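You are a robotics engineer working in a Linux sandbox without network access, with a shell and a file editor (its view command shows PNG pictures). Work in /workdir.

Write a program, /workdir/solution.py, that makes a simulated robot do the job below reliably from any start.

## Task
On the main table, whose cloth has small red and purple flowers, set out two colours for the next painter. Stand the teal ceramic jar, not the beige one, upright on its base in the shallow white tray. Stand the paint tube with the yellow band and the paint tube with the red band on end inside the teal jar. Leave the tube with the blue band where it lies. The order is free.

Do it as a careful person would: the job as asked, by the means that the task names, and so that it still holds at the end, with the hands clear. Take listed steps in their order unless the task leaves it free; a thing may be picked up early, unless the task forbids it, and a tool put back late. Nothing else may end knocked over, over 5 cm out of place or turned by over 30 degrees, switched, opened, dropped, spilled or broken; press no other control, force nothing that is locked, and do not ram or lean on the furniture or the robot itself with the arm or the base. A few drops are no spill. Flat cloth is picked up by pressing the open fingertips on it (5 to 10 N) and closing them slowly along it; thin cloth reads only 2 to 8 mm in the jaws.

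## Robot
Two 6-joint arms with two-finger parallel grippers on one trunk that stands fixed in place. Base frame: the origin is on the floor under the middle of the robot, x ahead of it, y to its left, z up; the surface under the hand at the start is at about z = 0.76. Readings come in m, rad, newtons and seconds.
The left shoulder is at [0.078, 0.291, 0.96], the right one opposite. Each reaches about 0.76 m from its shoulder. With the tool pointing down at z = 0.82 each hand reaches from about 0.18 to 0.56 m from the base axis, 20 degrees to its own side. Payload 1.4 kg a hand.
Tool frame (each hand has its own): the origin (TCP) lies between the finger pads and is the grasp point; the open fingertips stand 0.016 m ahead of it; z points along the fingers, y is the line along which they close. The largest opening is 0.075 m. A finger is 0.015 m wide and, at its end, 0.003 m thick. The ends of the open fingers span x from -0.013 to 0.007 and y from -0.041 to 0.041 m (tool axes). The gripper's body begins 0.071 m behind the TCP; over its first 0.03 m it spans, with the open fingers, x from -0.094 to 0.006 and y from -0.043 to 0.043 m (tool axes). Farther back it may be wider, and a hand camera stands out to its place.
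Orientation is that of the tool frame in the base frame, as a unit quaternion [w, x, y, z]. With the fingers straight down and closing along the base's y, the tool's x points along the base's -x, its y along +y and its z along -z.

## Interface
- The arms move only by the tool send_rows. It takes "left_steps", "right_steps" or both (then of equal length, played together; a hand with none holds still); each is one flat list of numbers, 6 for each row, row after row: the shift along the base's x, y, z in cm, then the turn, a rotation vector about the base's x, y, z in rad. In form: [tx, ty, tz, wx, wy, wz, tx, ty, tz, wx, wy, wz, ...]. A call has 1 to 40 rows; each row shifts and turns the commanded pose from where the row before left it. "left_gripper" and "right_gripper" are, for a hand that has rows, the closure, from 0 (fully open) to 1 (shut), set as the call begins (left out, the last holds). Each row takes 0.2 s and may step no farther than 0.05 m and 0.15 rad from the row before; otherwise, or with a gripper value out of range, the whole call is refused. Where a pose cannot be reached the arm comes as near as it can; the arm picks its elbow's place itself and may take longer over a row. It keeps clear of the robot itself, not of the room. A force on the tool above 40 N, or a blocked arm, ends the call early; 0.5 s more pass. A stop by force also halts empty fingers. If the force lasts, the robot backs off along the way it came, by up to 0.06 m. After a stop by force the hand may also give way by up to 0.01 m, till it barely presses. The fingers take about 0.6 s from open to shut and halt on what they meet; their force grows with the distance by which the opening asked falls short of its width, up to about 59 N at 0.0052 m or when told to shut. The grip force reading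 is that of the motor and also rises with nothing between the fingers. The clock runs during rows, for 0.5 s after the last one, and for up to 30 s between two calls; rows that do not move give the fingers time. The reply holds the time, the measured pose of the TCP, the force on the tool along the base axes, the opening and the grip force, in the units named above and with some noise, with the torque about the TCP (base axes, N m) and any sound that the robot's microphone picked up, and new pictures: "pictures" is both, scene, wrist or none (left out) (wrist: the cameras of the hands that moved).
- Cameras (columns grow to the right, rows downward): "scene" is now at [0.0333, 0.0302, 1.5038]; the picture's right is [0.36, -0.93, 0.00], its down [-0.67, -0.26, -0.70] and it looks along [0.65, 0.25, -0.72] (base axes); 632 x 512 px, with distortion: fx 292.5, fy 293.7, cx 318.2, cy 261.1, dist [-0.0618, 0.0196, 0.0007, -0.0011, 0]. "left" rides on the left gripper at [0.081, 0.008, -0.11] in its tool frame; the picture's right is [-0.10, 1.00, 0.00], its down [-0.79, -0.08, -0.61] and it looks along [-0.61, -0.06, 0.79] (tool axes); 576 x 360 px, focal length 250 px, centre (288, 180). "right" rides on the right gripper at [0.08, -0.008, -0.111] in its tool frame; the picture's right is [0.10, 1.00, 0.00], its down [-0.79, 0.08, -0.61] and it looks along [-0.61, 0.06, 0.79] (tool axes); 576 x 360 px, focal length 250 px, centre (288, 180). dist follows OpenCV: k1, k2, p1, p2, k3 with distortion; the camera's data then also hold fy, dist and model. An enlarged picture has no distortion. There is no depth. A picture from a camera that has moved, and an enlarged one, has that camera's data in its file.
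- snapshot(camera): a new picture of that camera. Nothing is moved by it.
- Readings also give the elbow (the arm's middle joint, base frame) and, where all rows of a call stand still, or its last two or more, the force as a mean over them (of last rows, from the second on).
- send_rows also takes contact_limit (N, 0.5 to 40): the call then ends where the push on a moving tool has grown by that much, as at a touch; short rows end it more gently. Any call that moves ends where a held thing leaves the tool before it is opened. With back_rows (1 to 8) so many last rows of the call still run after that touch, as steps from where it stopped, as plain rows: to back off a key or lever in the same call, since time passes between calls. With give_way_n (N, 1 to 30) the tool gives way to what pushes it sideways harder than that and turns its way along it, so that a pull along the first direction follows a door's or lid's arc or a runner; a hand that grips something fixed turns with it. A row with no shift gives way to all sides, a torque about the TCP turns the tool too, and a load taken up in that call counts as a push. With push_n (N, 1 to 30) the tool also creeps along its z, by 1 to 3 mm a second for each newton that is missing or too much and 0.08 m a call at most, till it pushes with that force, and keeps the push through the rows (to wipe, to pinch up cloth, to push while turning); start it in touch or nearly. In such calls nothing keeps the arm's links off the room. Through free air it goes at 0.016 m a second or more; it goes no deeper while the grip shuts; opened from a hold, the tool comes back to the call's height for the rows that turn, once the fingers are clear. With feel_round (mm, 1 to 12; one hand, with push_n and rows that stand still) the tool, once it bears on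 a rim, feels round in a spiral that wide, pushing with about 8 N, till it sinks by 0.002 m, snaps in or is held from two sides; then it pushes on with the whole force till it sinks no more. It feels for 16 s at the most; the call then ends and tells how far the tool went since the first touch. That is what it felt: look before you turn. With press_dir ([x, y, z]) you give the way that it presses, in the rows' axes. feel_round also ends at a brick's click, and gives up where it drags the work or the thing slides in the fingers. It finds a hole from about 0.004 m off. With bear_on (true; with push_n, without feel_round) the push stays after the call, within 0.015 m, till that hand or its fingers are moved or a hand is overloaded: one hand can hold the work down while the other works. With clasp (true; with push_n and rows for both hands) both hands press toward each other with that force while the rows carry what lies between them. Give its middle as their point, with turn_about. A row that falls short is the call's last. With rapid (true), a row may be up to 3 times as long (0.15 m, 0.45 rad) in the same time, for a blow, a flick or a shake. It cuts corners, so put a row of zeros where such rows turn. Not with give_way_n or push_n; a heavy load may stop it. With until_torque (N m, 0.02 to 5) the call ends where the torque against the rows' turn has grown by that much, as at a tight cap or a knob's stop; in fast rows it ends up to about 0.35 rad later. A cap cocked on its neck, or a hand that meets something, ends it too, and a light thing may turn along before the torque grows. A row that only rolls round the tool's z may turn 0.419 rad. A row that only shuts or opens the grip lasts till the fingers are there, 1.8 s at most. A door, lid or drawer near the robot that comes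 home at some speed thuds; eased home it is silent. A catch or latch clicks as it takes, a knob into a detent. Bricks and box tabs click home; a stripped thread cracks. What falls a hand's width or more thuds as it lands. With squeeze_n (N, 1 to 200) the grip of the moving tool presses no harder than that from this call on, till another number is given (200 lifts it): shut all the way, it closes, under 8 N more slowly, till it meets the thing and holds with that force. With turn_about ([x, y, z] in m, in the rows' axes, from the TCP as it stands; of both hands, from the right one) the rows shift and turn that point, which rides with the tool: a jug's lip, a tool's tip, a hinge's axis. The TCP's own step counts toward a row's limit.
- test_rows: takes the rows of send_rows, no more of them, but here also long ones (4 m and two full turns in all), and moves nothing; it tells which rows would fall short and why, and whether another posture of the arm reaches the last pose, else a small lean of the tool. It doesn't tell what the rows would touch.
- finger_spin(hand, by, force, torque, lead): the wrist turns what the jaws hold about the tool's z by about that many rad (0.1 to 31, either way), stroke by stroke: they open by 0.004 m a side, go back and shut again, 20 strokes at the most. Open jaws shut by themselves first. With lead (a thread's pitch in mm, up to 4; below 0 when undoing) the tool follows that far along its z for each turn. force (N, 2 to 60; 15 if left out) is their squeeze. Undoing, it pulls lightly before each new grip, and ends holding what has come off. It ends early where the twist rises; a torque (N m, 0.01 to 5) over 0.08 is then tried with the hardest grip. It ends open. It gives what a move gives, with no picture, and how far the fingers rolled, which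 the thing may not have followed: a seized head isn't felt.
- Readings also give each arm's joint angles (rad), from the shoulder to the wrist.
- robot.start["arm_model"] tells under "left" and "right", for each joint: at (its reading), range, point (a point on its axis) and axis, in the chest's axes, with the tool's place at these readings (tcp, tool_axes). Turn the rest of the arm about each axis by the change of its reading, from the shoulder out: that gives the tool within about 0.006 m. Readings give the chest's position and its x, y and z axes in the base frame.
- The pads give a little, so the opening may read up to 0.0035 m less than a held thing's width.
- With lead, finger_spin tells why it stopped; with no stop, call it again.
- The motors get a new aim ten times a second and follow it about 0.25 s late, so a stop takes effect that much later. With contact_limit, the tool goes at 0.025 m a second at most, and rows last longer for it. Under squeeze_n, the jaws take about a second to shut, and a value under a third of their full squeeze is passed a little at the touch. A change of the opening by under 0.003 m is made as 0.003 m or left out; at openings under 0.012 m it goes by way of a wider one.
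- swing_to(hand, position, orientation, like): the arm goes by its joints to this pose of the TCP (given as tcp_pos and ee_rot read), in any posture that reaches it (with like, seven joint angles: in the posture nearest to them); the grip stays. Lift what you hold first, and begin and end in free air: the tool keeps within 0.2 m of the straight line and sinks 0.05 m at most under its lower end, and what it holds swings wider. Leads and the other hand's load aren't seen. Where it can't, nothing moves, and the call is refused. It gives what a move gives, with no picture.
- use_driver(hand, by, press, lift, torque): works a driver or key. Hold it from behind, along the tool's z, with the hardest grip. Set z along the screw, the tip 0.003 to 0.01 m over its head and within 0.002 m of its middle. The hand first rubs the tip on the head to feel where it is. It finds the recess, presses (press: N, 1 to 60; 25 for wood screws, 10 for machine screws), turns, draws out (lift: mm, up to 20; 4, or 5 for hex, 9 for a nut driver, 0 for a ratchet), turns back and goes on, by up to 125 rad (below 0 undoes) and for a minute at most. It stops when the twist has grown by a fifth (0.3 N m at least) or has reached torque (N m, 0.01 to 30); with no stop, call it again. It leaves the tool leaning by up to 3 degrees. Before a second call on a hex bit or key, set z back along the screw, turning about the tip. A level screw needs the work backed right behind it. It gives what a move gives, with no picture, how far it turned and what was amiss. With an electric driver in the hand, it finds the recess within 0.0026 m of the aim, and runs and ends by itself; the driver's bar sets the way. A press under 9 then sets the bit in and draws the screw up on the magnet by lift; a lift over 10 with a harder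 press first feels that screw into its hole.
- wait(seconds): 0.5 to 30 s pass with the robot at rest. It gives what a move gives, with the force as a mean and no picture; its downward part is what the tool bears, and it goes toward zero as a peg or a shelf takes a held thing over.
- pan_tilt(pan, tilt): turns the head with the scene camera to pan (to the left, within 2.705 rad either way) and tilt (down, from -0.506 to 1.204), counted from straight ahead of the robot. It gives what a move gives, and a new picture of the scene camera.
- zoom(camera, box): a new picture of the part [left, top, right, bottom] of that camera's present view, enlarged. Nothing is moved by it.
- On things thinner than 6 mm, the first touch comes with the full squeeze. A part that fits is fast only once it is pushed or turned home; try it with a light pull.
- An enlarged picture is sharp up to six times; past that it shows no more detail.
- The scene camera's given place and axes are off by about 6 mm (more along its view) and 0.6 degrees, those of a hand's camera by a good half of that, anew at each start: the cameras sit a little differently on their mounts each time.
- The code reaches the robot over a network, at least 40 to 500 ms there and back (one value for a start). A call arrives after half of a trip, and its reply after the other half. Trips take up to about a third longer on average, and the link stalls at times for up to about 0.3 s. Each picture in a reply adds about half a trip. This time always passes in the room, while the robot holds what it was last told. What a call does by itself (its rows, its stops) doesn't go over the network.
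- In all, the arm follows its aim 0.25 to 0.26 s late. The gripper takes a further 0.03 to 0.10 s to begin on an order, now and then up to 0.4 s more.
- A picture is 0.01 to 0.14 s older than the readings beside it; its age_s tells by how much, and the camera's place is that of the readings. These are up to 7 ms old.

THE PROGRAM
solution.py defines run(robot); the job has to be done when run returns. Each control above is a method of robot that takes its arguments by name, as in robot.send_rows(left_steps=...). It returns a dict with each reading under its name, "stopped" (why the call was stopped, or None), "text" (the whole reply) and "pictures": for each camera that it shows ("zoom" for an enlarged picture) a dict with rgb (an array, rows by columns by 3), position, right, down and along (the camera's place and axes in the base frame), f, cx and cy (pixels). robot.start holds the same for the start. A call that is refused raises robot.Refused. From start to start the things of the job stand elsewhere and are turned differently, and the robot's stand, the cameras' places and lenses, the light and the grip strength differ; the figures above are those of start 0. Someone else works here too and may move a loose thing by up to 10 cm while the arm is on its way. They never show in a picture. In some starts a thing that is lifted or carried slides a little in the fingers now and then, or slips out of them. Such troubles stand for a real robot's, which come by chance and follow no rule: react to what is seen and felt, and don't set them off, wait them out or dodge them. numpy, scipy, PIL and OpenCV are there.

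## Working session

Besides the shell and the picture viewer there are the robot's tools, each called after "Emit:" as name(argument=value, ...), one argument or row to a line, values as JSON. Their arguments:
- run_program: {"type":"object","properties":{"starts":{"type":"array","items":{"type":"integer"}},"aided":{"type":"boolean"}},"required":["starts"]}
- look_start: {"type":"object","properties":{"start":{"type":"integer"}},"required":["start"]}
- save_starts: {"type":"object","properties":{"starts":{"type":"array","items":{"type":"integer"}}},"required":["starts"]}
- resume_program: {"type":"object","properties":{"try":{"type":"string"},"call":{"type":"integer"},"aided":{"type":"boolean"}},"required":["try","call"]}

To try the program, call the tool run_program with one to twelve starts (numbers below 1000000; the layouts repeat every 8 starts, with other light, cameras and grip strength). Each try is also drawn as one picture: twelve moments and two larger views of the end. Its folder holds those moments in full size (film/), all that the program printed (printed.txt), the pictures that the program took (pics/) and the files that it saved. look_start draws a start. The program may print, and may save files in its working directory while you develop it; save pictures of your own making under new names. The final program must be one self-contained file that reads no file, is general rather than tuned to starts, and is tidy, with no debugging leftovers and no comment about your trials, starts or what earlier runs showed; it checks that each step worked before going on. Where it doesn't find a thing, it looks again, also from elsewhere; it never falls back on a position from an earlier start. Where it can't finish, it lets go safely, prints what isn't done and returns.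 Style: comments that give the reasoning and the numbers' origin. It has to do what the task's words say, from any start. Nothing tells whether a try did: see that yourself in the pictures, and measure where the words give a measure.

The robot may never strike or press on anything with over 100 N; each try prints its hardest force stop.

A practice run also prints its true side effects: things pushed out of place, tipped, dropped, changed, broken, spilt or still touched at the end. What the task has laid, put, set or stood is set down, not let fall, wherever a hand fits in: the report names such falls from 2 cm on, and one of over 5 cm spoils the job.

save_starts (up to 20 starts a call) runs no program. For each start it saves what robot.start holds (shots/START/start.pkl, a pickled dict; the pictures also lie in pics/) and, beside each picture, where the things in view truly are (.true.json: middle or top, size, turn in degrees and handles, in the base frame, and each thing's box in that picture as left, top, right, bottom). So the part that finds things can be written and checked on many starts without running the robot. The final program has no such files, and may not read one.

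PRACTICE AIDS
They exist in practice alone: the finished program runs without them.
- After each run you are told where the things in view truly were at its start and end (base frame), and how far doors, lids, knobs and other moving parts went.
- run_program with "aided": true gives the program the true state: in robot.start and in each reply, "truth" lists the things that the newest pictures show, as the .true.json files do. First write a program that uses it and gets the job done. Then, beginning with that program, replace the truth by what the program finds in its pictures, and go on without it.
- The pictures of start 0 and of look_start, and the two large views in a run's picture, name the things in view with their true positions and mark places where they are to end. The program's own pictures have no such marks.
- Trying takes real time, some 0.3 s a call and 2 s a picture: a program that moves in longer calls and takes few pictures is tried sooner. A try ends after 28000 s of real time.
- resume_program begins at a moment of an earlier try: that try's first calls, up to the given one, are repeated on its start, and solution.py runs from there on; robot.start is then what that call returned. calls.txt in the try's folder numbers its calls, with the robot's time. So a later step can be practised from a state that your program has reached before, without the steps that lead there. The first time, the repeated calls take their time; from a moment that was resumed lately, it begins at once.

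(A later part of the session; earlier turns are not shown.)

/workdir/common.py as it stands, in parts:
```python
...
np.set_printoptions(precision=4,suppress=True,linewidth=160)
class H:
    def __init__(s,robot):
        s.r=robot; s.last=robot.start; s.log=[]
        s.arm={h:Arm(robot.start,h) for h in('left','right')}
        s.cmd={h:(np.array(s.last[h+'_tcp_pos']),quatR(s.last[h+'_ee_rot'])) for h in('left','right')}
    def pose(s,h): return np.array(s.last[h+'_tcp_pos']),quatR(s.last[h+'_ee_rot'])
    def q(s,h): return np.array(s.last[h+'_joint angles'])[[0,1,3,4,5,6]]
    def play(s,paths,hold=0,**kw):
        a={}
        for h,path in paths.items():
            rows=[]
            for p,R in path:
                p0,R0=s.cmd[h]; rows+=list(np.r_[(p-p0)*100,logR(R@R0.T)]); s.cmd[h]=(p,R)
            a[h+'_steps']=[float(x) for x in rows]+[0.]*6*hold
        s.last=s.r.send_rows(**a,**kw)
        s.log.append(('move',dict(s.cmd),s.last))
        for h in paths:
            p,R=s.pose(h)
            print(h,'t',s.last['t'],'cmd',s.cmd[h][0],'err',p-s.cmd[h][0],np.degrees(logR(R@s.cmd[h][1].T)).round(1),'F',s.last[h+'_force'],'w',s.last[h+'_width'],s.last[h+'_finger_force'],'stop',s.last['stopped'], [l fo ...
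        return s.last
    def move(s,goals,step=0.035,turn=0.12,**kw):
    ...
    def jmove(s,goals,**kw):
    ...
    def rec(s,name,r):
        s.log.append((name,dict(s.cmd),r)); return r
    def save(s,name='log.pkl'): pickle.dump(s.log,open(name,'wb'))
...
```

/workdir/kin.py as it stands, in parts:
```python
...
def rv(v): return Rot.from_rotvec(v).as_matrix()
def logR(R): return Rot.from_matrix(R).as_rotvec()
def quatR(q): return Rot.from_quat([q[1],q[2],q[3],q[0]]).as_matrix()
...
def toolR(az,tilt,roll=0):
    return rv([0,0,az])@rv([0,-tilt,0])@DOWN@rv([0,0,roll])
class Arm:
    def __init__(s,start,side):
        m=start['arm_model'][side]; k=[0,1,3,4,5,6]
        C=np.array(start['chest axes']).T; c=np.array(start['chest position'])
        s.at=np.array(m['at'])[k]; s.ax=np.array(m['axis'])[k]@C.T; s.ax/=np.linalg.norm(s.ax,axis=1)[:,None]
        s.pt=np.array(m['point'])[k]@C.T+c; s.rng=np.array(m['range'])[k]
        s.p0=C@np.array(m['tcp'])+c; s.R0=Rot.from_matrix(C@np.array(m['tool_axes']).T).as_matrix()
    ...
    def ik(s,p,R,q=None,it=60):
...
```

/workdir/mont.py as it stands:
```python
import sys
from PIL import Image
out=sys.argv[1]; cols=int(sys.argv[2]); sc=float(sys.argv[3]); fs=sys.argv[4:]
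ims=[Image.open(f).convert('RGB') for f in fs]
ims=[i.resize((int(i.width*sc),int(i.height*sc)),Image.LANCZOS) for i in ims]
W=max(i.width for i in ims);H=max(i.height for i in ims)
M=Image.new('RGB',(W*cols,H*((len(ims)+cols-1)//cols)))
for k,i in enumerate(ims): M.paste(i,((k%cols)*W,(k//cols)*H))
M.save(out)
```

View /workdir/tmp/a.png

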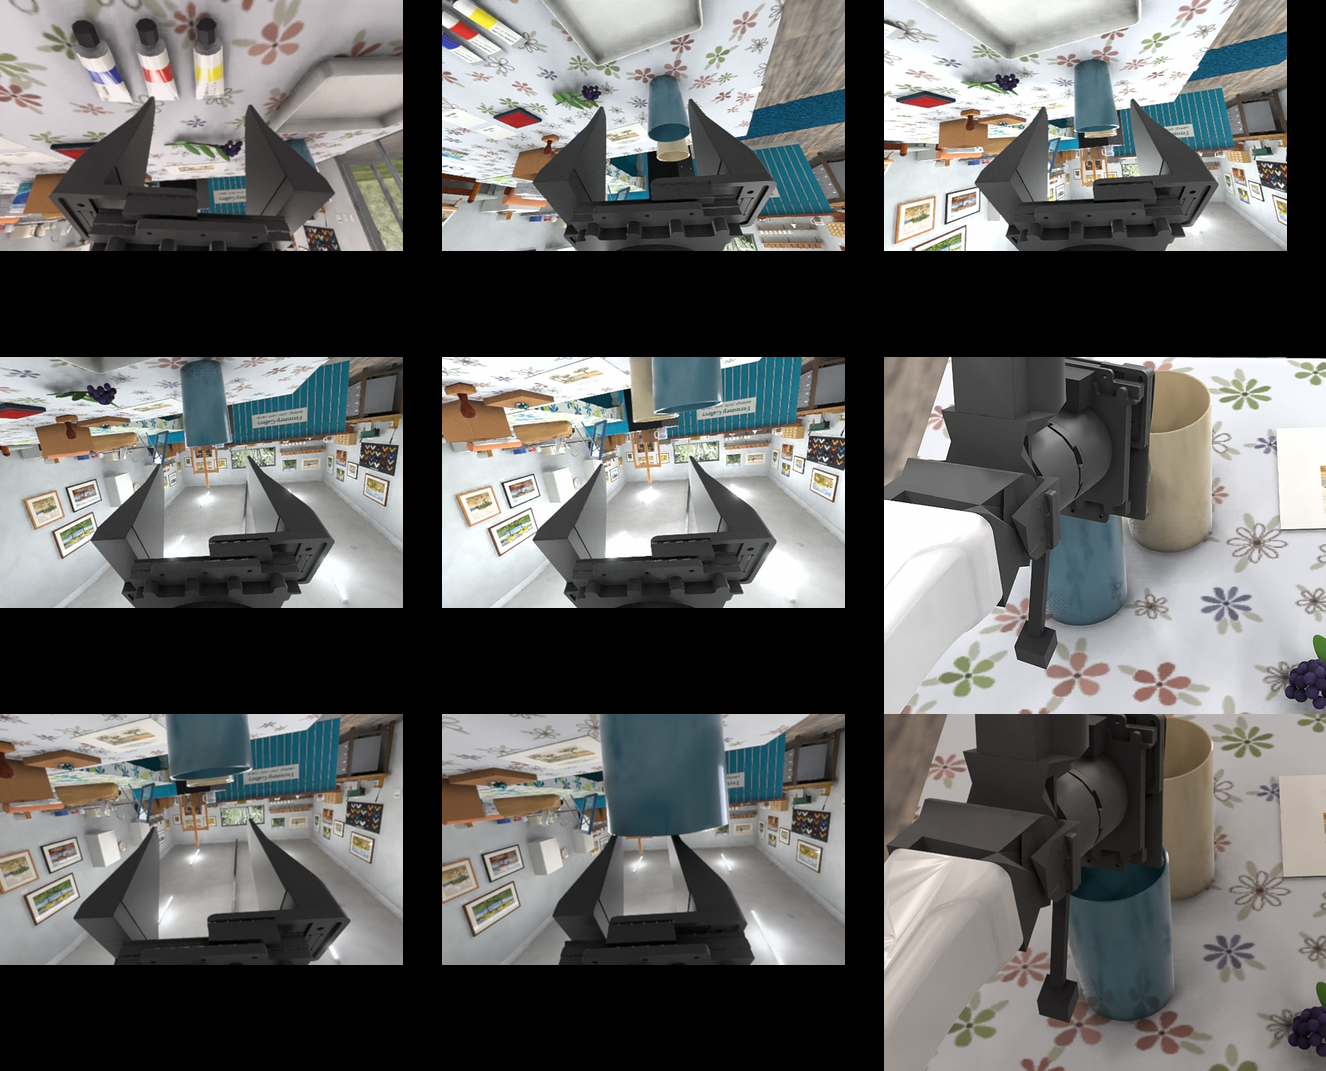

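```bash
cd /workdir; cat > vis.py <<'EOF'
import numpy as np, cv2
from scipy.optimize import least_squares
from kin import *
TABLE=0.76
class View:
    def __init__(s,pic):
        s.rgb=pic['rgb']; s.p=np.array(pic['position'],float)
        s.R=Rot.from_matrix(np.c_[pic['right'],pic['down'],pic['along']]).as_matrix()
        s.K=np.array([[pic['f'],0,pic['cx']],[0,pic.get('fy',pic['f']),pic['cy']],[0,0,1.]])
        if pic.get('dist') is not None: s.rgb=cv2.undistort(s.rgb,s.K,np.array(pic['dist'],float))
    def project(s,P):
        d=(np.asarray(P)-s.p)@s.R@s.K.T
        return d[...,:2]/np.maximum(d[...,2:],1e-3)
    def ray(s,uv):
        uv=np.asarray(uv,float)
        return np.concatenate([uv,np.ones(uv.shape[:-1]+(1,))],-1)@np.linalg.inv(s.K).T@s.R.T
    def hit(s,uv,z):
        d=s.ray(uv); return s.p+d*((z-s.p[2])/d[...,2:])
    def plane_h(s,z=TABLE):
        return s.K@s.R.T@np.c_[[1,0,0],[0,1,0],np.array([0,0,z])-s.p]
MAP=np.array([[0,.001,0.15],[.001,0,-.65],[0,0,1]]); MS=(1300,1000)
def ink(rgb):
    g=rgb.astype(np.float32).min(2)
    return g
def build_map(views):
    acc=np.zeros(MS[::-1],np.float32); best=np.zeros(MS[::-1],np.float32)
    for v in sorted(views,key=lambda v:v.K[0,0]):
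        Hm=v.plane_h()@MAP
        g=ink(v.rgb); g=g/np.percentile(g,75)
        w=cv2.warpPerspective(g,Hm,MS,flags=cv2.INTER_CUBIC|cv2.WARP_INVERSE_MAP)
        m=cv2.warpPerspective(np.ones_like(g),Hm,MS,flags=cv2.INTER_LINEAR|cv2.WARP_INVERSE_MAP)
        m=np.clip(cv2.distanceTransform((m>.999).astype(np.uint8),cv2.DIST_L2,3)/25,0,1)
        acc=acc*(1-m)+w*m; best=np.maximum(best,m)
    return acc,best>.99
def match(mp,ok,v,scale,half,reach):
    K=np.diag([scale,scale,1.]); K[:2,2]=(scale-1)/2
    g=ink(v.rgb); g=g/np.percentile(g,80)
    h,w=g.shape
    Hm=np.linalg.inv(MAP)@np.linalg.inv(v.plane_h())
    uv=np.dstack(np.meshgrid(np.arange(w),np.arange(h)))
    d=v.ray(uv); steep=-d[...,2]/np.linalg.norm(d,axis=2)>0.2
    pred=cv2.warpPerspective(mp,Hm,(w,h),flags=cv2.INTER_LINEAR|cv2.WARP_INVERSE_MAP)
    good=(cv2.warpPerspective(ok.astype(np.uint8),Hm,(w,h),flags=cv2.INTER_NEAREST|cv2.WARP_INVERSE_MAP)>0)&steep
    small=lambda a:cv2.GaussianBlur(cv2.resize(a,None,fx=scale,fy=scale,interpolation=cv2.INTER_AREA),(0,0),0.9)
    g,pred=small(g),small(pred)
    good=cv2.erode((small(good.astype(np.float32))>.99).astype(np.uint8),np.ones((2*half+1,)*2,np.uint8),borderValue=0)
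    c=cv2.goodFeaturesToTrack(pred,250,0.03,half*.8,mask=good,blockSize=half)
    A=[];B=[]
    for x,y in ([] if c is None else c[:,0].astype(int)):
        t=pred[y-half:y+half+1,x-half:x+half+1]
        x0,y0=max(x-half-reach,0),max(y-half-reach,0)
        r=cv2.matchTemplate(g[y0:y+half+reach+1,x0:x+half+reach+1],t,cv2.TM_CCOEFF_NORMED)
        _,top,_,(i,j)=cv2.minMaxLoc(r)
        if top<.75 or not(0<i<r.shape[1]-1 and 0<j<r.shape[0]-1): continue
        sub=lambda a,b,c:(a-c)/(2*(a-2*b+c)-1e-9)
        A.append([x,y]);B.append([x0+half+i+sub(*r[j,i-1:i+2]),y0+half+j+sub(*r[j-1:j+2,i])])
    if not A: return np.zeros((0,3)),np.zeros((0,2))
    A,B=[(np.array(a,float)-K[:2,2])/scale for a in (A,B)]
    return v.hit(A,TABLE),B
def solve(v,P,uv,p0,R0,f):
    def res(x):
        v.p=p0+x[:3]; v.R=rv(x[3:])@R0
        return np.r_[(v.project(P)-uv).ravel(),x[:3]/.02,x[3:]/.1]
    s=least_squares(res,np.r_[v.p-p0,logR(v.R@R0.T)],loss='cauchy',f_scale=f,x_scale=[.001]*3+[.004]*3)
    return np.linalg.norm(res(s.x)[:-6].reshape(-1,2),axis=1)
def locate(mp,ok,v):
    p0,R0=v.p.copy(),v.R.copy()
    P,uv=match(mp,ok,v,.5,10,26)
    if len(P)<8: return None
    Hh,inl=cv2.findHomography(v.project(P),uv,cv2.RANSAC,3.0)
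    if Hh is None or inl.sum()<8: return None
    inl=inl.ravel()>0
    solve(v,P[inl],uv[inl],p0,R0,2)
    for reach in (7,3):
        P,uv=match(mp,ok,v,1,13,reach)
        if len(P)<8: return None
        e=solve(v,P,uv,p0,R0,.5)
    return P[e<1.2],uv[e<1.2],e
EOF
cat > t4.py <<'EOF'
from vis import *
import pickle,time,sys
np.set_printoptions(precision=1,suppress=True,linewidth=150)
for s in (0,1,4,7):
    L=pickle.load(open(f'runs/004_start{s}/log.pkl','rb'))
    tiles=[View(r['pictures']['zoom']) for n,c,r in L if n=='tile']
    mp,ok=build_map(tiles); cv2.imwrite(f'tmp/map{s}.png',np.clip(mp*200,0,255))
    obs=[]
    for n,c,r in L:
        for h in('left','right'):
            if n=='move' and h in r['pictures']:
                v=View(r['pictures'][h]); p0,R0=v.p.copy(),v.R.copy(); t=time.time()
                o=locate(mp,ok,v)
                if o is None: print(s,h,'fail'); continue
                tp=np.array(r[h+'_tcp_pos']); Rt=quatR(r[h+'_ee_rot']); D=v.R@R0.T
                obs.append((h,v,o,tp,Rt,p0,R0))
    # tilt of scene camera
    C=tiles[0].p
    def fix(P,a):
        d=(P-C)@rv([a[0],a[1],0]).T; return C+d*((TABLE-C[2])/d[:,2:])
    base=[(v.p.copy(),v.R.copy()) for h,v,*_ in obs]
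    def res(x):
        out=[x[:2]/.01]
        for k,(h,v,o,*_) in enumerate(obs):
            v.p=base[k][0]+x[2+6*k:5+6*k]; v.R=rv(x[5+6*k:8+6*k])@base[k][1]
            out.append((v.project(fix(o[0],x[:2]))-o[1]).ravel())
        return np.concatenate(out)
    x0=np.zeros(2+6*len(obs)); r0=np.sqrt(np.mean(res(x0)**2))
    so=least_squares(res,x0,loss='cauchy',f_scale=.5,x_scale=.002); r1=np.sqrt(np.mean(res(so.x)**2))
    print('start',s,'tilt',np.round(np.degrees(so.x[:2]),2).tolist(),round(r0,3),round(r1,3))
    for h,v,o,tp,Rt,p0,R0 in obs:
        D=v.R@R0.T
        print('  ',h,len(o[0]),len(o[2]),'tcp',1000*(v.p+D@(tp-p0)-tp),'cam',1000*(v.p-p0),'rot',np.degrees(logR(D)),'rot(tool)',np.degrees(Rt.T@logR(D)))
EOF
time python3 t4.py
```

```text
0 left fail
0 left fail
0 left fail
start 0 tilt [-0.1, 0.07] 0.218 0.215
   right 140 159 tcp [  2.7  -4.4 -10.9] cam [ 8.5 -3.2 -6.6] rot [-1.1  2.8  0.7] rot(tool) [ 0.2  3.  -0.7]
   right 94 110 tcp [  2.6 -10.6 -13.1] cam [  7.4 -10.2  -6.3] rot [-1.6  3.4  0.9] rot(tool) [ 1.2  3.4 -1.5]
   right 84 93 tcp [  3.3 -10.5 -11.8] cam [  7.7 -10.2  -5.2] rot [-1.6  3.2  0.9] rot(tool) [ 1.2  3.2 -1.5]
   right 96 98 tcp [  1.5  -4.4 -11.9] cam [ 6.8 -0.4 -8.7] rot [-2.1  2.4  0.6] rot(tool) [-2.2  2.3 -0.4]
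   right 110 118 tcp [-1.6 -5.5 -8.6] cam [ 3.4 -6.7 -4.9] rot [0.1 3.2 0.9] rot(tool) [ 2.1  2.3 -1.1]
   right 38 43 tcp [  7.9  -5.4 -17.3] cam [ 9.9 -7.8 -8. ] rot [-3.4  2.2  1.3] rot(tool) [-0.4  3.8 -1.7]
   left 144 151 tcp [0.8 7.6 0.8] cam [5.7 2.4 5.5] rot [-0.1  3.7  4.2] rot(tool) [ 1.1  3.4 -4.3]
   left 56 62 tcp [-13.3   4.8  -8. ] cam [-9.   2.3 -0.7] rot [-2.4  4.6  3. ] rot(tool) [ 2.1  3.9 -4. ]
   left 61 64 tcp [ 8.2  0.8 13.8] cam [ 8.1 -0.7 14.3] rot [-3.2  1.3  2.8] rot(tool) [ 2.1  0.4 -3.9]
   left 102 120 tcp [-2.8 12.  -5.5] cam [-0.8  7.   2.1] rot [0.5 4.8 3.1] rot(tool) [ 1.3  3.9 -3.9]
   left 49 54 tcp [-3.4  3.  -8.7] cam [-2.1  1.2 -0.3] rot [-3.3  4.5  1.5] rot(tool) [ 1.9  3.8 -3.9]
1 left fail
1 left fail
1 left fail
start 1 tilt [-0.7, -0.24] 0.308 0.231
   right 143 166 tcp [-2.4  3.1 -6. ] cam [-5.8  2.6 -8.4] rot [-0.4 -2.   1. ] rot(tool) [ 1.  -1.8 -1. ]
   right 97 119 tcp [-2.2  1.8 -4. ] cam [-4.5  1.3 -7.5] rot [-0.6 -1.8  0.6] rot(tool) [ 0.3 -1.8 -0.7]
   right 89 106 tcp [-1.9  1.8 -2.9] cam [-4.1  1.4 -6.5] rot [-0.5 -1.8  0.5] rot(tool) [ 0.3 -1.8 -0.7]
   right 111 115 tcp [-2.3  4.9 -4.5] cam [-4.9  5.2 -4.3] rot [-0.2 -2.2  0.9] rot(tool) [ 2.1 -0.  -1.1]
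   right 123 134 tcp [-4.4 -0.1 -4.3] cam [-9.  -0.4 -7.2] rot [-0.6 -1.8  1.2] rot(tool) [-1.  -1.8 -1.1]
   right 27 34 tcp [-3.1  4.9  2.2] cam [-3.3  5.4 -0.8] rot [-0.2 -1.9 -0.3] rot(tool) [ 1.  -1.4 -1. ]
   left 152 166 tcp [-3.2  0.8 -2.3] cam [-8.4 -2.7 -5. ] rot [ 0.8 -2.3  1.5] rot(tool) [-1.4 -2.  -1.4]
   left 89 98 tcp [-0.4  2.2  4. ] cam [-3.4 -2.5  1.1] rot [ 0.7 -1.6  2. ] rot(tool) [-1.8 -1.4 -1.3]
   left 70 82 tcp [-4.4  3.2  0.7] cam [-7.6 -1.4 -2.2] rot [ 0.8 -1.7  1.8] rot(tool) [-1.8 -1.5 -1.3]
   left 108 129 tcp [-4.  -2.3 -0.3] cam [-9.  -5.4 -2.9] rot [ 0.2 -1.9  1.9] rot(tool) [-2.  -1.4 -1.2]
   left 62 70 tcp [-5.8  4.7  4.7] cam [-7.6 -0.3  1.4] rot [ 0.1 -1.4  2.1] rot(tool) [-1.8 -1.4 -1.2]
4 left fail
4 left fail
4 left fail
start 4 tilt [-0.07, 0.16] 0.23 0.224
   right 151 171 tcp [ 10.2  10.6 -14.9] cam [  9.    4.1 -17.9] rot [ 2.4 -1.1  1.4] rot(tool) [-2.  -1.8 -1.3]
   right 81 90 tcp [14.   6.1 -9.7] cam [ 13.3   0.3 -11.6] rot [ 1.5 -0.8  1.9] rot(tool) [-2.1 -0.8 -1.3]
   right 61 72 tcp [14.2  6.6 -8.6] cam [ 13.4   0.6 -10.9] rot [ 1.4 -1.   2. ] rot(tool) [-2.1 -0.9 -1.3]
   right 104 108 tcp [  3.7  15.4 -13.8] cam [  5.   11.3 -17.6] rot [ 2.3 -0.5  1.4] rot(tool) [ 0.2 -2.3 -1.4]
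   right 132 139 tcp [ 12.5   5.4 -10.1] cam [  8.1  -0.4 -10. ] rot [ 2.1 -1.5  1.6] rot(tool) [-2.7  0.4 -1.4]
   right 30 34 tcp [10.9 13.4  0.8] cam [15.   9.4 -2.9] rot [ 0.  -2.1  2.3] rot(tool) [-1.2 -1.6 -2.4]
   left 146 160 tcp [ 8.4  7.8 -8. ] cam [10.   1.9 -5.3] rot [ 3.3  0.7 -0.5] rot(tool) [-3.   1.7  0.5]
   left 75 83 tcp [ -1.6   3.9 -14.9] cam [  0.3  -0.5 -10. ] rot [2.7 1.7 0.5] rot(tool) [-2.2  2.3  0.4]
   left 60 64 tcp [  5.5   2.1 -11.4] cam [ 7.9 -2.2 -5.7] rot [2.7 2.1 0.5] rot(tool) [-2.1  2.7  0.4]
   left 102 123 tcp [ 10.4  10.3 -11.8] cam [10.2  4.6 -6.1] rot [3.7 0.4 0.6] rot(tool) [-2.6  2.7  0.5]
   left 55 63 tcp [  7.8   2.3 -14.9] cam [ 8.1 -1.9 -8.1] rot [2.1 2.4 1.4] rot(tool) [-2.1  2.8  0.1]
7 right fail
7 left fail
7 left fail
7 left fail
start 7 tilt [-0.4, 0.25] 0.266 0.221
   right 146 165 tcp [ -1.7  12.5 -10.8] cam [-10.9  11.9 -17.9] rot [ 4.  -3.4 -4.9] rot(tool) [-2.7 -4.5  4.9]
   right 85 103 tcp [ 0.3  8.5 -2.1] cam [-3.9 10.3 -8.4] rot [ 4.9 -2.9 -4.1] rot(tool) [-3.2 -2.8  5.6]
   right 62 75 tcp [2.8 9.4 1.7] cam [-1.6 11.2 -5.8] rot [ 5.4 -3.2 -3.9] rot(tool) [-3.4 -3.3  5.7]
   right 86 92 tcp [-7.4 19.6 -6.5] cam [-18.7  12.2 -14.1] rot [ 4.5 -1.9 -4.8] rot(tool) [ 2.  -4.6  4.7]
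   right 113 119 tcp [ 6.7  6.7 -4.6] cam [ 3.4  6.5 -6.9] rot [ 3.2 -4.5 -4.6] rot(tool) [-5.  -0.8  5.1]
   left 138 147 tcp [-2.2  1.9  0. ] cam [2.1 4.8 2. ] rot [-0.5  1.8 -1.5] rot(tool) [1.  1.6 1.5]
   left 75 83 tcp [-11.6   0.4  -4.8] cam [-8.1  5.  -1.7] rot [-0.   1.6 -2.3] rot(tool) [1.4 1.6 1.9]
   left 60 66 tcp [-9.   0.4 -0.9] cam [-5.6  5.1  2.1] rot [-0.1  1.6 -2.3] rot(tool) [1.4 1.5 1.9]
   left 105 125 tcp [-4.1  7.9 -4.6] cam [ 0.8  9.5 -0.9] rot [ 1.1  1.5 -2.1] rot(tool) [1.  1.9 1.8]
   left 49 57 tcp [-11.   -0.5  -5.2] cam [-8.8  4.7 -1.2] rot [ 0.9  1.5 -2.4] rot(tool) [1.3 1.7 2.1][ WARN:0@0.516] global loadsave.cpp:1063 imwrite_ Unsupported depth image for selected encoder is fallbacked to CV_8U.

real	0m9.208s
user	0m10.275s
sys	0m0.350s
```

```bash
cd /workdir; rm -f tmp/a.png; P=runs/004_start7/pics; Q=runs/004_start4/pics; python3 mont.py tmp/a.png 3 0.7 $P/003_zoom.png $P/007_zoom.png $P/008_zoom.png $Q/003_zoom.png $Q/007_zoom.png $Q/008_zoom.png && echo ok
```

```text
ok
```

View /workdir/tmp/a.png

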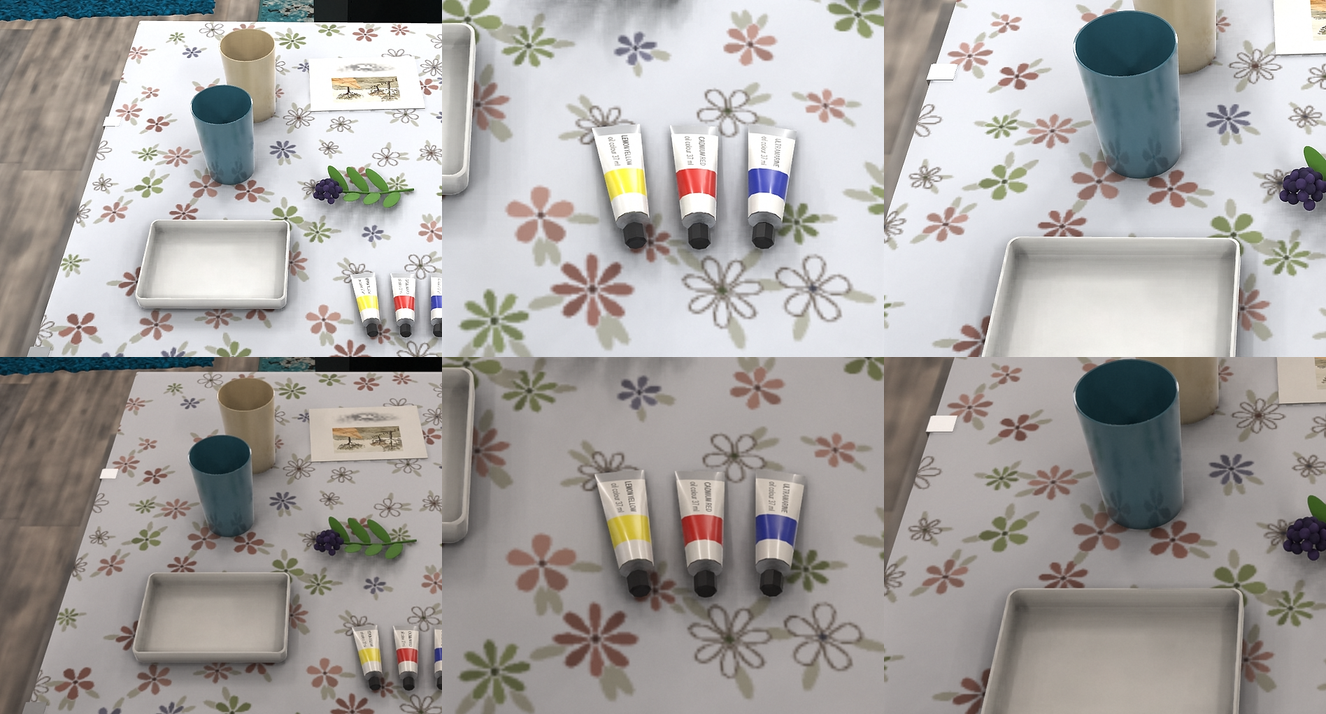

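```bash
cd /workdir; cat > e1.py <<'EOF'
def run(robot):
    h=H(robot); import builtins
    park={'left':([0.22,0.48,1.0],toolR(0.8,0.2)),'right':([0.22,-0.48,1.0],toolR(-0.8,0.2))}
    r=h.jmove(park)
    r=h.rec('pt',robot.pan_tilt(pan=0.0,tilt=0.9)); c=r['pictures']['scene']
    def z(P,w,name='zoom'):
        u,v=project(c,P)[0]
        r=h.rec(name,robot.zoom(camera='scene',box=[int(u-w),int(v-w*.81),int(u+w),int(v+w*.81)]))
    for P in ([.75,.17,.76],[.75,-.25,.76],[.36,.17,.76],[.36,-.2,.76]): z(P,100,'tile')
    z([.518,-.07,.77],52)
    for p,R in [([.42,-.12,.86],toolR(0,-0.1)),([.5,-.12,.84],toolR(1.4,0.3)),([.47,-.1,.82],toolR(0,.2))]:
        h.jmove({'right':(p,R)},hold=6)
        r=h.rec('view',robot.snapshot(camera='right')); cc=r['pictures']['right']
        u,v=project(cc,[.518,-.1,.77])[0]; u=np.clip(u,112,464); v=np.clip(v,70,290)
        h.rec('vzoom',robot.zoom(camera='right',box=[int(u-112),int(v-70),int(u+112),int(v+70)]))
    h.save()
EOF
sed -i "s/^            print(h,'t'/            if s.verbose: print(h,'t'/; s/^class H:/class H:\n    verbose=False/" common.py
cat kin.py common.py e1.py > solution.py
```

```text
(no output)
```

Emit:
run_program(
  starts=[3],
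  aided=true,
)

```text
start 3: the program ran to its end; ended at 22 s after 16 calls; force stops 0; side effects: none; picture: runs/005_start3/film.png
truly, at the start (base frame, m): brush jar middle [0.78, 0.16, 0.825], turned 90.0 degrees; white paint tray top [0.58, 0.16, 0.763], turned 90.0 degrees; lemon yellow paint tube middle [0.518, -0.05, 0.771], turned -174.0 degrees; cadmium red paint tube middle [0.518, -0.1, 0.771], turned 178.0 degrees; ultramarine paint tube middle [0.518, -0.149, 0.771], turned 170.0 degrees; paint tray middle [0.58, 0.16, 0.772], turned 90.0 degrees; drawing pencil middle [0.52, -0.34, 0.764], turned 110.0 degrees
truly, at the end (base frame, m): brush jar middle [0.78, 0.16, 0.825], turned 90.0 degrees; white paint tray top [0.58, 0.16, 0.763], turned 90.0 degrees; lemon yellow paint tube middle [0.518, -0.05, 0.771], turned -174.0 degrees; cadmium red paint tube middle [0.518, -0.1, 0.771], turned 178.0 degrees; ultramarine paint tube middle [0.518, -0.149, 0.771], turned 170.0 degrees; drawing pencil middle [0.52, -0.34, 0.764], turned 110.0 degrees; silk flower sprig middle [0.72, -0.05, 0.78], turned 100.0 degrees; paint tray middle [0.58, 0.16, 0.772], turned 90.0 degrees; red ink pad middle [0.74, -0.28, 0.767], turned 90.0 degrees; price card middle [0.68, -0.44, 0.76], turned 90.0 degrees
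```

```bash
cd /workdir; cat > t5.py <<'EOF'
from vis import *
import pickle
L=pickle.load(open('runs/005_start3/log.pkl','rb'))
tiles=[View(r['pictures']['zoom']) for n,c,r in L if n=='tile']
mp,ok=build_map(tiles); vs=[]
for n,c,r in L:
    if n=='zoom': vs.append(View(r['pictures']['zoom']))
    if n=='view': v=View(r['pictures']['right']); print(len(locate(mp,ok,v)[0]))
    if n=='vzoom':
        z=View(r['pictures']['zoom']); z.p,z.R=v.p,v.R; vs.append(z)
out=[]
for k,v in enumerate(vs):
    M=np.array([[.0002,0,.455],[0,-.0002,-.1+.03],[0,0,1]])
    im=cv2.warpPerspective(v.rgb,v.plane_h(.7715)@M,(650,300),flags=cv2.INTER_CUBIC|cv2.WARP_INVERSE_MAP).copy()
    for x in range(0,650,50): cv2.line(im,(x,0),(x,12),(255,0,255),1); cv2.line(im,(x,288),(x,300),(255,0,255),1)
    for y in range(0,300,50): cv2.line(im,(0,y),(12,y),(255,0,255),1)
    out.append(im); print(v.p)
top=np.vstack([np.hstack(out[:2]),np.hstack(out[2:4])])
b=np.hstack([cv2.resize(vs[k].rgb,(650,406)) for k in (2,3)])
cv2.imwrite('tmp/a.png',np.vstack([top,b])[:,:,::-1])
EOF
python3 t5.py
```

```text
148
75
139
[3.3200e-02 1.0000e-04 1.4956e+00]
[ 0.33725982 -0.1243683   0.98236487]
[ 0.47281929 -0.23324568  0.92438178]
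[ 0.35408525 -0.10712635  0.91022799]
```

View /workdir/tmp/a.png

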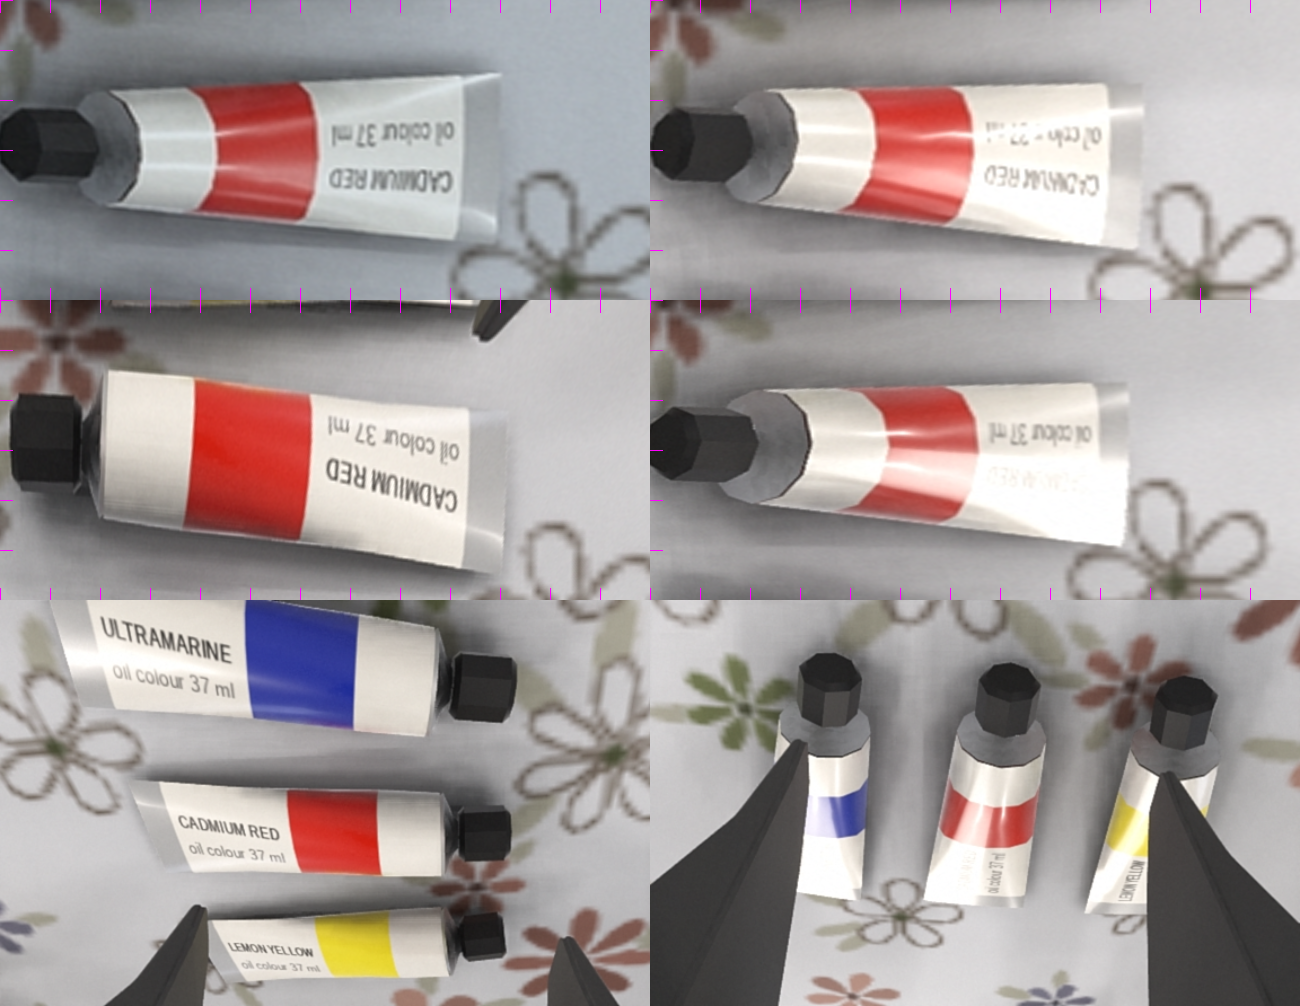

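```bash
cd /workdir; cat > t6.py <<'EOF'
from vis import *
import pickle
np.set_printoptions(precision=1,suppress=True,linewidth=150)
def tips(v,p,R,w):
    g=v.rgb.max(2).astype(np.float32); out=[]
    for sg in(-1,1):
        u0=v.project(p+R@[0,sg*w/2,.016]); ub=v.project(p+R@[.0,sg*(w/2+.007),-.03])
        x0,y0=int(u0[0])-30,int(u0[1])-30
        c=cv2.resize(cv2.GaussianBlur(g[y0:y0+90,x0:x0+60],(0,0),.5),None,fx=4,fy=4,interpolation=cv2.INTER_CUBIC)
        lo,hi=np.percentile(c,8),np.percentile(c,80)
        n,lab,st,_=cv2.connectedComponentsWithStats((c<lo+.4*(hi-lo)).astype(np.uint8))
        k=1+np.argmax(st[1:,4]); ys,xs=np.nonzero(lab==k); t=ys<ys.min()+8
        out.append([x0+(xs[t].mean()-1.5)/4,y0+(ys.min()-2)/4])
    return np.array(out)
A={'left':[],'right':[]}; crops=[]
for s in range(16):
    d=pickle.load(open(f'shots/{s}/start.pkl','rb'))
    for h in A:
        v=View(d['pictures'][h]); p=np.array(d[h+'_tcp_pos']); R=quatR(d[h+'_ee_rot']); w=d[h+'_width']
        T=tips(v,p,R,w); r=v.ray(T)@R; c=(v.p-p)@R
        r/=np.linalg.norm(r,axis=1)[:,None]
        lam=np.linalg.lstsq(np.c_[r[1],-r[0]],[0,w+.003,0],rcond=None)[0]
        P1,P0=c+lam[0]*r[1],c+lam[1]*r[0]
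        A[h].append(1000*np.r_[(P0+P1)/2,P1-P0]); print(s,h,A[h][-1],v.K[0,0],1000*c)
for h in A: print(h,np.median(A[h],0),np.mean(A[h],0),np.std(A[h],0))
EOF
python3 t6.py
```

```text
0 left [10.9  1.6 16.4 -0.  78.1 -0. ] 249.9 [  80.7    7.5 -111.1]
0 right [10.4  1.6  7.6 -0.3 78.1 -0.2] 249.9 [  80.4   -8.3 -112.2]
1 left [ 7.7 -1.3 11.1 -0.1 78.  -0.1] 249.9 [  80.6    8.6 -111.9]
1 right [ 7.7  1.8  7.4  0.3 78.   0.2] 249.9 [  80.    -7.5 -112.2]
2 left [ 2.3 -0.1 21.  -0.5 78.  -0.3] 249.9 [  80.6    7.8 -111.1]
2 right [ 6.1 -0.4 15.3  0.2 78.   0.1] 249.9 [  80.8   -7.6 -111.9]
3 left [10.4  3.3  8.9 -0.3 78.1 -0.2] 249.9 [  81.1    7.7 -111.7]
3 right [ 0.1  0.3 17.3 -0.3 78.1 -0.2] 249.9 [  81.1   -7.8 -112.4]
4 left [ 6.1 -0.6  8.4  0.7 77.9  0.4] 249.9 [  80.6    7.2 -111.9]
4 right [12.9 -2.5  2.7 -0.4 77.9 -0.3] 249.9 [  81.    -7.9 -112.4]
5 left [ 7.2  2.5 16.   0.5 78.1  0.3] 249.9 [  81.     8.7 -111.6]
5 right [ 3.7  1.  12.1  0.3 78.1  0.2] 249.9 [  80.8   -7.1 -111.6]
6 left [ 4.4 -0.8 14.6 -0.1 78.  -0. ] 249.9 [  80.     7.2 -111.5]
6 right [ 9.9  1.1 13.5 -0.1 78.  -0.1] 249.9 [  80.3   -8.4 -112.2]
7 left [ 6.7  2.3 17.4  2.  77.8  1.1] 249.9 [  80.3    7.4 -111.6]
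7 right [12.2 -1.9  9.5  0.1 77.9  0. ] 249.9 [  80.8   -8.7 -112. ]
8 left [11.1  0.2  9.2 -1.9 77.8 -1.1] 249.9 [  80.1    8.3 -111.9]
8 right [11.6  4.8 10.9  0.2 77.9  0.1] 249.9 [  79.8   -7.7 -112.1]
9 left [ 4.4 -0.5 16.2 -0.  78.  -0. ] 249.9 [  80.6    8.2 -111.9]
9 right [ 8.  -3.5 17.3  0.  78.   0. ] 249.9 [  81.3   -7.4 -111.8]
10 left [ 8.8  0.1 19.1 -0.2 78.1 -0.1] 249.9 [  80.6    7.4 -111.6]
10 right [10.9 -0.5  9.2 -0.  78.1 -0. ] 249.9 [  81.    -8.4 -112.2]
11 left [ 4.8  0.6 16.1  1.5 78.   0.9] 249.9 [  80.7    7.4 -111.5]
11 right [ 2.7  2.4 14.2 -0.4 78.  -0.2] 249.9 [  80.4   -8.  -111.7]
12 left [ 5.7 -0.4 10.2 -0.2 78.  -0.1] 249.9 [  80.6    7.2 -111.7]
12 right [ 4.7  0.4  9.3 -0.1 78.  -0.1] 249.9 [  80.9   -8.3 -111.9]
13 left [ 3.6 -0.2 13.5 -0.3 78.  -0.2] 249.9 [  79.9    7.9 -111.7]
13 right [12.  -2.7  9.8  0.3 78.   0.1] 249.9 [  79.7   -7.9 -112.3]
14 left [ 6.3  1.2 10.7 -0.4 78.  -0.3] 249.9 [  80.9    7.6 -112. ]
14 right [13.5  1.5  7.   1.8 77.9  1. ] 249.9 [  80.9   -7.3 -112.4]
15 left [ 8.4  0.2 13.8 -0.  77.9 -0. ] 249.9 [  79.6    8.  -111.5]
15 right [ 9.2 -1.2 10.8  0.6 77.9  0.3] 249.9 [  80.3   -8.6 -112.3]
left [ 6.5  0.1 14.2 -0.1 78.  -0. ] [ 6.8  0.5 13.9  0.  78.   0. ] [2.5 1.3 3.7 0.8 0.1 0.5]
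right [ 9.5  0.3 10.3  0.1 78.   0. ] [ 8.5  0.1 10.9  0.1 78.   0.1] [3.9 2.1 3.8 0.5 0.1 0.3]
```

```bash
cd /workdir; cat > e1.py <<'EOF'
def run(robot):
    h=H(robot); np.set_printoptions(precision=1,suppress=True,linewidth=160)
    def rep(tag):
        q=h.q('left'); qc,e=h.arm['left'].ik(*h.cmd['left'],q,200); p,R=h.pose('left')
        print(tag,h.last['t'],'lag mrad',1000*(qc-q),'p-goal',1000*(p-G),'F',h.last['left_force'])
    for G,R in [(np.array([.76,.22,.96]),toolR(-.1,1.25)),(np.array([.45,.1,.88]),toolR(-.4,.4))]:
        h.jmove({'left':(G+[0,0,.05],R)}); rep('far')
        h.move({'left':(G,R)},step=.02); rep('arr')
        for i in range(2): h.last=robot.wait(seconds=.6); rep('wait')
        for i in range(3):
            p,RR=h.pose('left'); c,Rc=h.cmd['left']; h.move({'left':(c+G-p,R@RR.T@Rc)}); rep('fix')
        for d in ([0,0,.004],[0,.004,0],[-.004,0,0]):
            G=G+d
            for i in range(3):
                p,RR=h.pose('left'); c,Rc=h.cmd['left']; h.move({'left':(c+G-p,R@RR.T@Rc)}); rep('step')
EOF
cat kin.py common.py e1.py > solution.py
```

```text
(no output)
```

Emit:
run_program(
  starts=[0],
)

```text
start 0: the program ran to its end; ended at 47 s after 32 calls; force stops 0; side effects: none; picture: runs/006_start0/film.png
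truly, at the start (base frame, m): brush jar middle [0.78, 0.16, 0.825], turned 90.0 degrees; white paint tray top [0.58, 0.16, 0.763], turned 90.0 degrees; lemon yellow paint tube middle [0.518, -0.05, 0.771], turned -174.0 degrees; brush jar top [0.78, 0.16, 0.764], turned 90.0 degrees; cadmium red paint tube middle [0.518, -0.1, 0.771], turned 178.0 degrees; ultramarine paint tube middle [0.518, -0.149, 0.771], turned 170.0 degrees; paint tray middle [0.58, 0.16, 0.772], turned 90.0 degrees; drawing pencil middle [0.52, -0.34, 0.764], turned 110.0 degrees
truly, at the end (base frame, m): brush jar middle [0.78, 0.16, 0.825], turned 90.0 degrees; white paint tray top [0.58, 0.16, 0.763], turned 90.0 degrees; lemon yellow paint tube middle [0.518, -0.05, 0.771], turned -174.0 degrees; brush jar top [0.78, 0.16, 0.764], turned 90.0 degrees; cadmium red paint tube middle [0.518, -0.1, 0.771], turned 178.0 degrees; paint tray middle [0.58, 0.16, 0.772], turned 90.0 degrees; ultramarine paint tube middle [0.518, -0.149, 0.771], turned 170.0 degrees; silk flower sprig middle [0.72, -0.05, 0.78], turned 100.0 degrees; drawing pencil middle [0.52, -0.34, 0.764], turned 110.0 degrees
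.5   0.3] p-goal [-0.2  0.7  1.4] F [-10.0, 0.8, -3.2]
step 13.7 lag mrad [  2.  -16.1  -5.9  -0.8   5.8   0.7] p-goal [0.5 0.2 1.8] F [3.5, -0.3, -3.3]
step 14.9 lag mrad [ -0.1 -12.7  -8.2   0.4   3.3   1.4] p-goal [-0.3 -1.4  1.3] F [-9.4, 0.4, -3.2]
step 16.2 lag mrad [  0.1 -11.7   2.6 -10.7   1.6   0. ] p-goal [0.3 1.3 3.8] F [3.3, -0.5, 0.0]
step 17.4 lag mrad [ -1.8 -11.5  -0.9  -3.   -5.8  -2.5] p-goal [ 0.2 -1.4 -1. ] F [-0.4, -0.4, -0.2]
step 18.6 lag mrad [ -3.1 -13.4 -11.    9.9  -6.7  -5.1] p-goal [-0.1 -0.4 -2.1] F [9.3, -1.8, -0.7]
step 19.9 lag mrad [ -2.7 -10.8 -13.3   1.9  -4.9  -6.2] p-goal [-1.2 -0.1 -1.7] F [-8.5, 0.9, -2.6]
step 21.1 lag mrad [ -0.5 -19.1   4.1  -6.6   1.5  -4.2] p-goal [1.7 0.3 0.7] F [9.9, -1.1, 0.0]
step 22.4 lag mrad [  0.4 -21.8   9.   -5.9   1.6  -2.5] p-goal [0.6 0.8 1.1] F [8.4, -1.3, -0.6]
step 23.7 lag mrad [  3.1 -20.8   5.2  -5.4   1.5  -2.6] p-goal [-0.1  1.5 -0.7] F [13.6, -3.6, -0.5]
far 26.7 lag mrad [  1.  -21.3  10.7   4.3   6.4   0.4] p-goal [ 2.9 -2.4 44.6] F [9.1, -3.6, 0.9]
arr 28.4 lag mrad [ 1.   8.8 11.6 -5.7  2.4 -0.6] p-goal [ 3.  -1.8  6.6] F [-2.6, 1.8, 1.5]
wait 30.0 lag mrad [ 1.   8.8 11.6 -5.7  4.4  0.3] p-goal [ 3.  -1.7  6.6] F [-0.1, 0.5, 1.0]
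wait 31.7 lag mrad [ 1.   8.8 11.6 -5.7  4.4  0.3] p-goal [ 2.9 -1.7  6.5] F [-0.6, 0.8, 1.5]
fix 32.9 lag mrad [ 3.9  5.  10.6 -7.5  7.9  0. ] p-goal [-0.7  0.1 -1.1] F [2.1, -0.5, 1.6]
fix 34.1 lag mrad [ 5.2  2.6 10.8 -6.7 10.8  0.7] p-goal [ 0.3  0.4 -0.9] F [-0.7, 0.3, 0.4]
fix 35.4 lag mrad [ 4.1 -0.8 -1.1 -1.   7.4  0.1] p-goal [-2.2  1.7 -5.1] F [-6.0, 3.3, -0.6]
step 36.6 lag mrad [ 4.5 -9.3 -8.   4.7  0.4  1.2] p-goal [-1.5  1.2 -5.2] F [-3.0, 2.6, -2.7]
step 37.8 lag mrad [  2.7 -13.5 -11.    4.3  -3.6   0. ] p-goal [-0.7  0.9 -2.8] F [-0.5, 0.0, -1.1]
step 39.1 lag mrad [  4.5 -15.3  -7.    0.5   1.7   3.9] p-goal [ 0.3 -0.3  0. ] F [1.3, -0.8, -1.4]
step 40.4 lag mrad [  1.2 -13.5   7.9  -6.2   5.9   1. ] p-goal [ 1.3 -2.8  4.1] F [7.1, -4.9, 0.3]
step 41.6 lag mrad [ -2.1 -11.9   7.6  -5.9   3.8  -1.8] p-goal [-0.1 -1.6  1.3] F [5.7, -3.7, 0.7]
step 42.8 lag mrad [-0.8 -8.1 -0.3  0.8  1.9 -3.2] p-goal [-0.4  1.2 -0.6] F [5.3, -2.9, 0.5]
step 44.1 lag mrad [ 4.1 -9.7 -4.5  4.2  2.8  3.3] p-goal [ 0.3  1.9 -1.5] F [2.4, -1.9, -0.2]
step 45.3 lag mrad [  4.4 -10.7  -8.8   7.8   4.    7.6] p-goal [-0.2  0.6 -1.4] F [1.2, -0.3, -0.9]
step 46.5 lag mrad [  5.2 -11.4 -12.3   5.6   4.5  11.2] p-goal [-1.   0.9 -0.9] F [-0.3, 0.4, -1.0]
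```

```bash
cd /workdir; head -9 runs/006_start0/printed.txt; cat runs/006_start0/calls.txt | head -5
```

```text
far 3.6 lag mrad [ -3.7   6.   11.8 -13.2  -0.2   0.7] p-goal [-0.8 -2.7 56.5] F [-15.6, 1.6, -1.8]
arr 5.3 lag mrad [ -1.7  -4.9  20.4 -16.5  -0.2  -1.3] p-goal [ 1.  -2.7  2.1] F [6.8, -1.2, 1.4]
wait 6.9 lag mrad [ -1.7  -4.9  20.3 -18.4  -0.2  -1.3] p-goal [ 1.  -2.5  1.8] F [4.4, -1.3, 1.1]
wait 8.6 lag mrad [ -1.7  -4.9  20.3 -18.4  -0.2  -1.3] p-goal [ 1.  -2.4  1.7] F [4.9, -1.3, 1.3]
fix 9.8 lag mrad [ -2.1 -15.1  12.5 -13.    1.4  -0.7] p-goal [-0.7  0.7 -9.4] F [8.8, -1.5, 0.2]
fix 11.0 lag mrad [ -0.9 -22.2   4.  -10.1   0.9  -0.2] p-goal [-0.9  0.7 -9.1] F [-0.5, 0.0, -1.7]
fix 12.4 lag mrad [  0.2 -19.   -3.   -6.8   2.5   0.3] p-goal [-0.2  0.7  1.4] F [-10.0, 0.8, -3.2]
step 13.7 lag mrad [  2.  -16.1  -5.9  -0.8   5.8   0.7] p-goal [0.5 0.2 1.8] F [3.5, -0.3, -3.3]
step 14.9 lag mrad [ -0.1 -12.7  -8.2   0.4   3.3   1.4] p-goal [-0.3 -1.4  1.3] F [-9.4, 0.4, -3.2]
1 3.6 s send_rows
2 5.3 s send_rows
3 6.9 s wait
4 8.6 s wait
5 9.8 s send_rows
```

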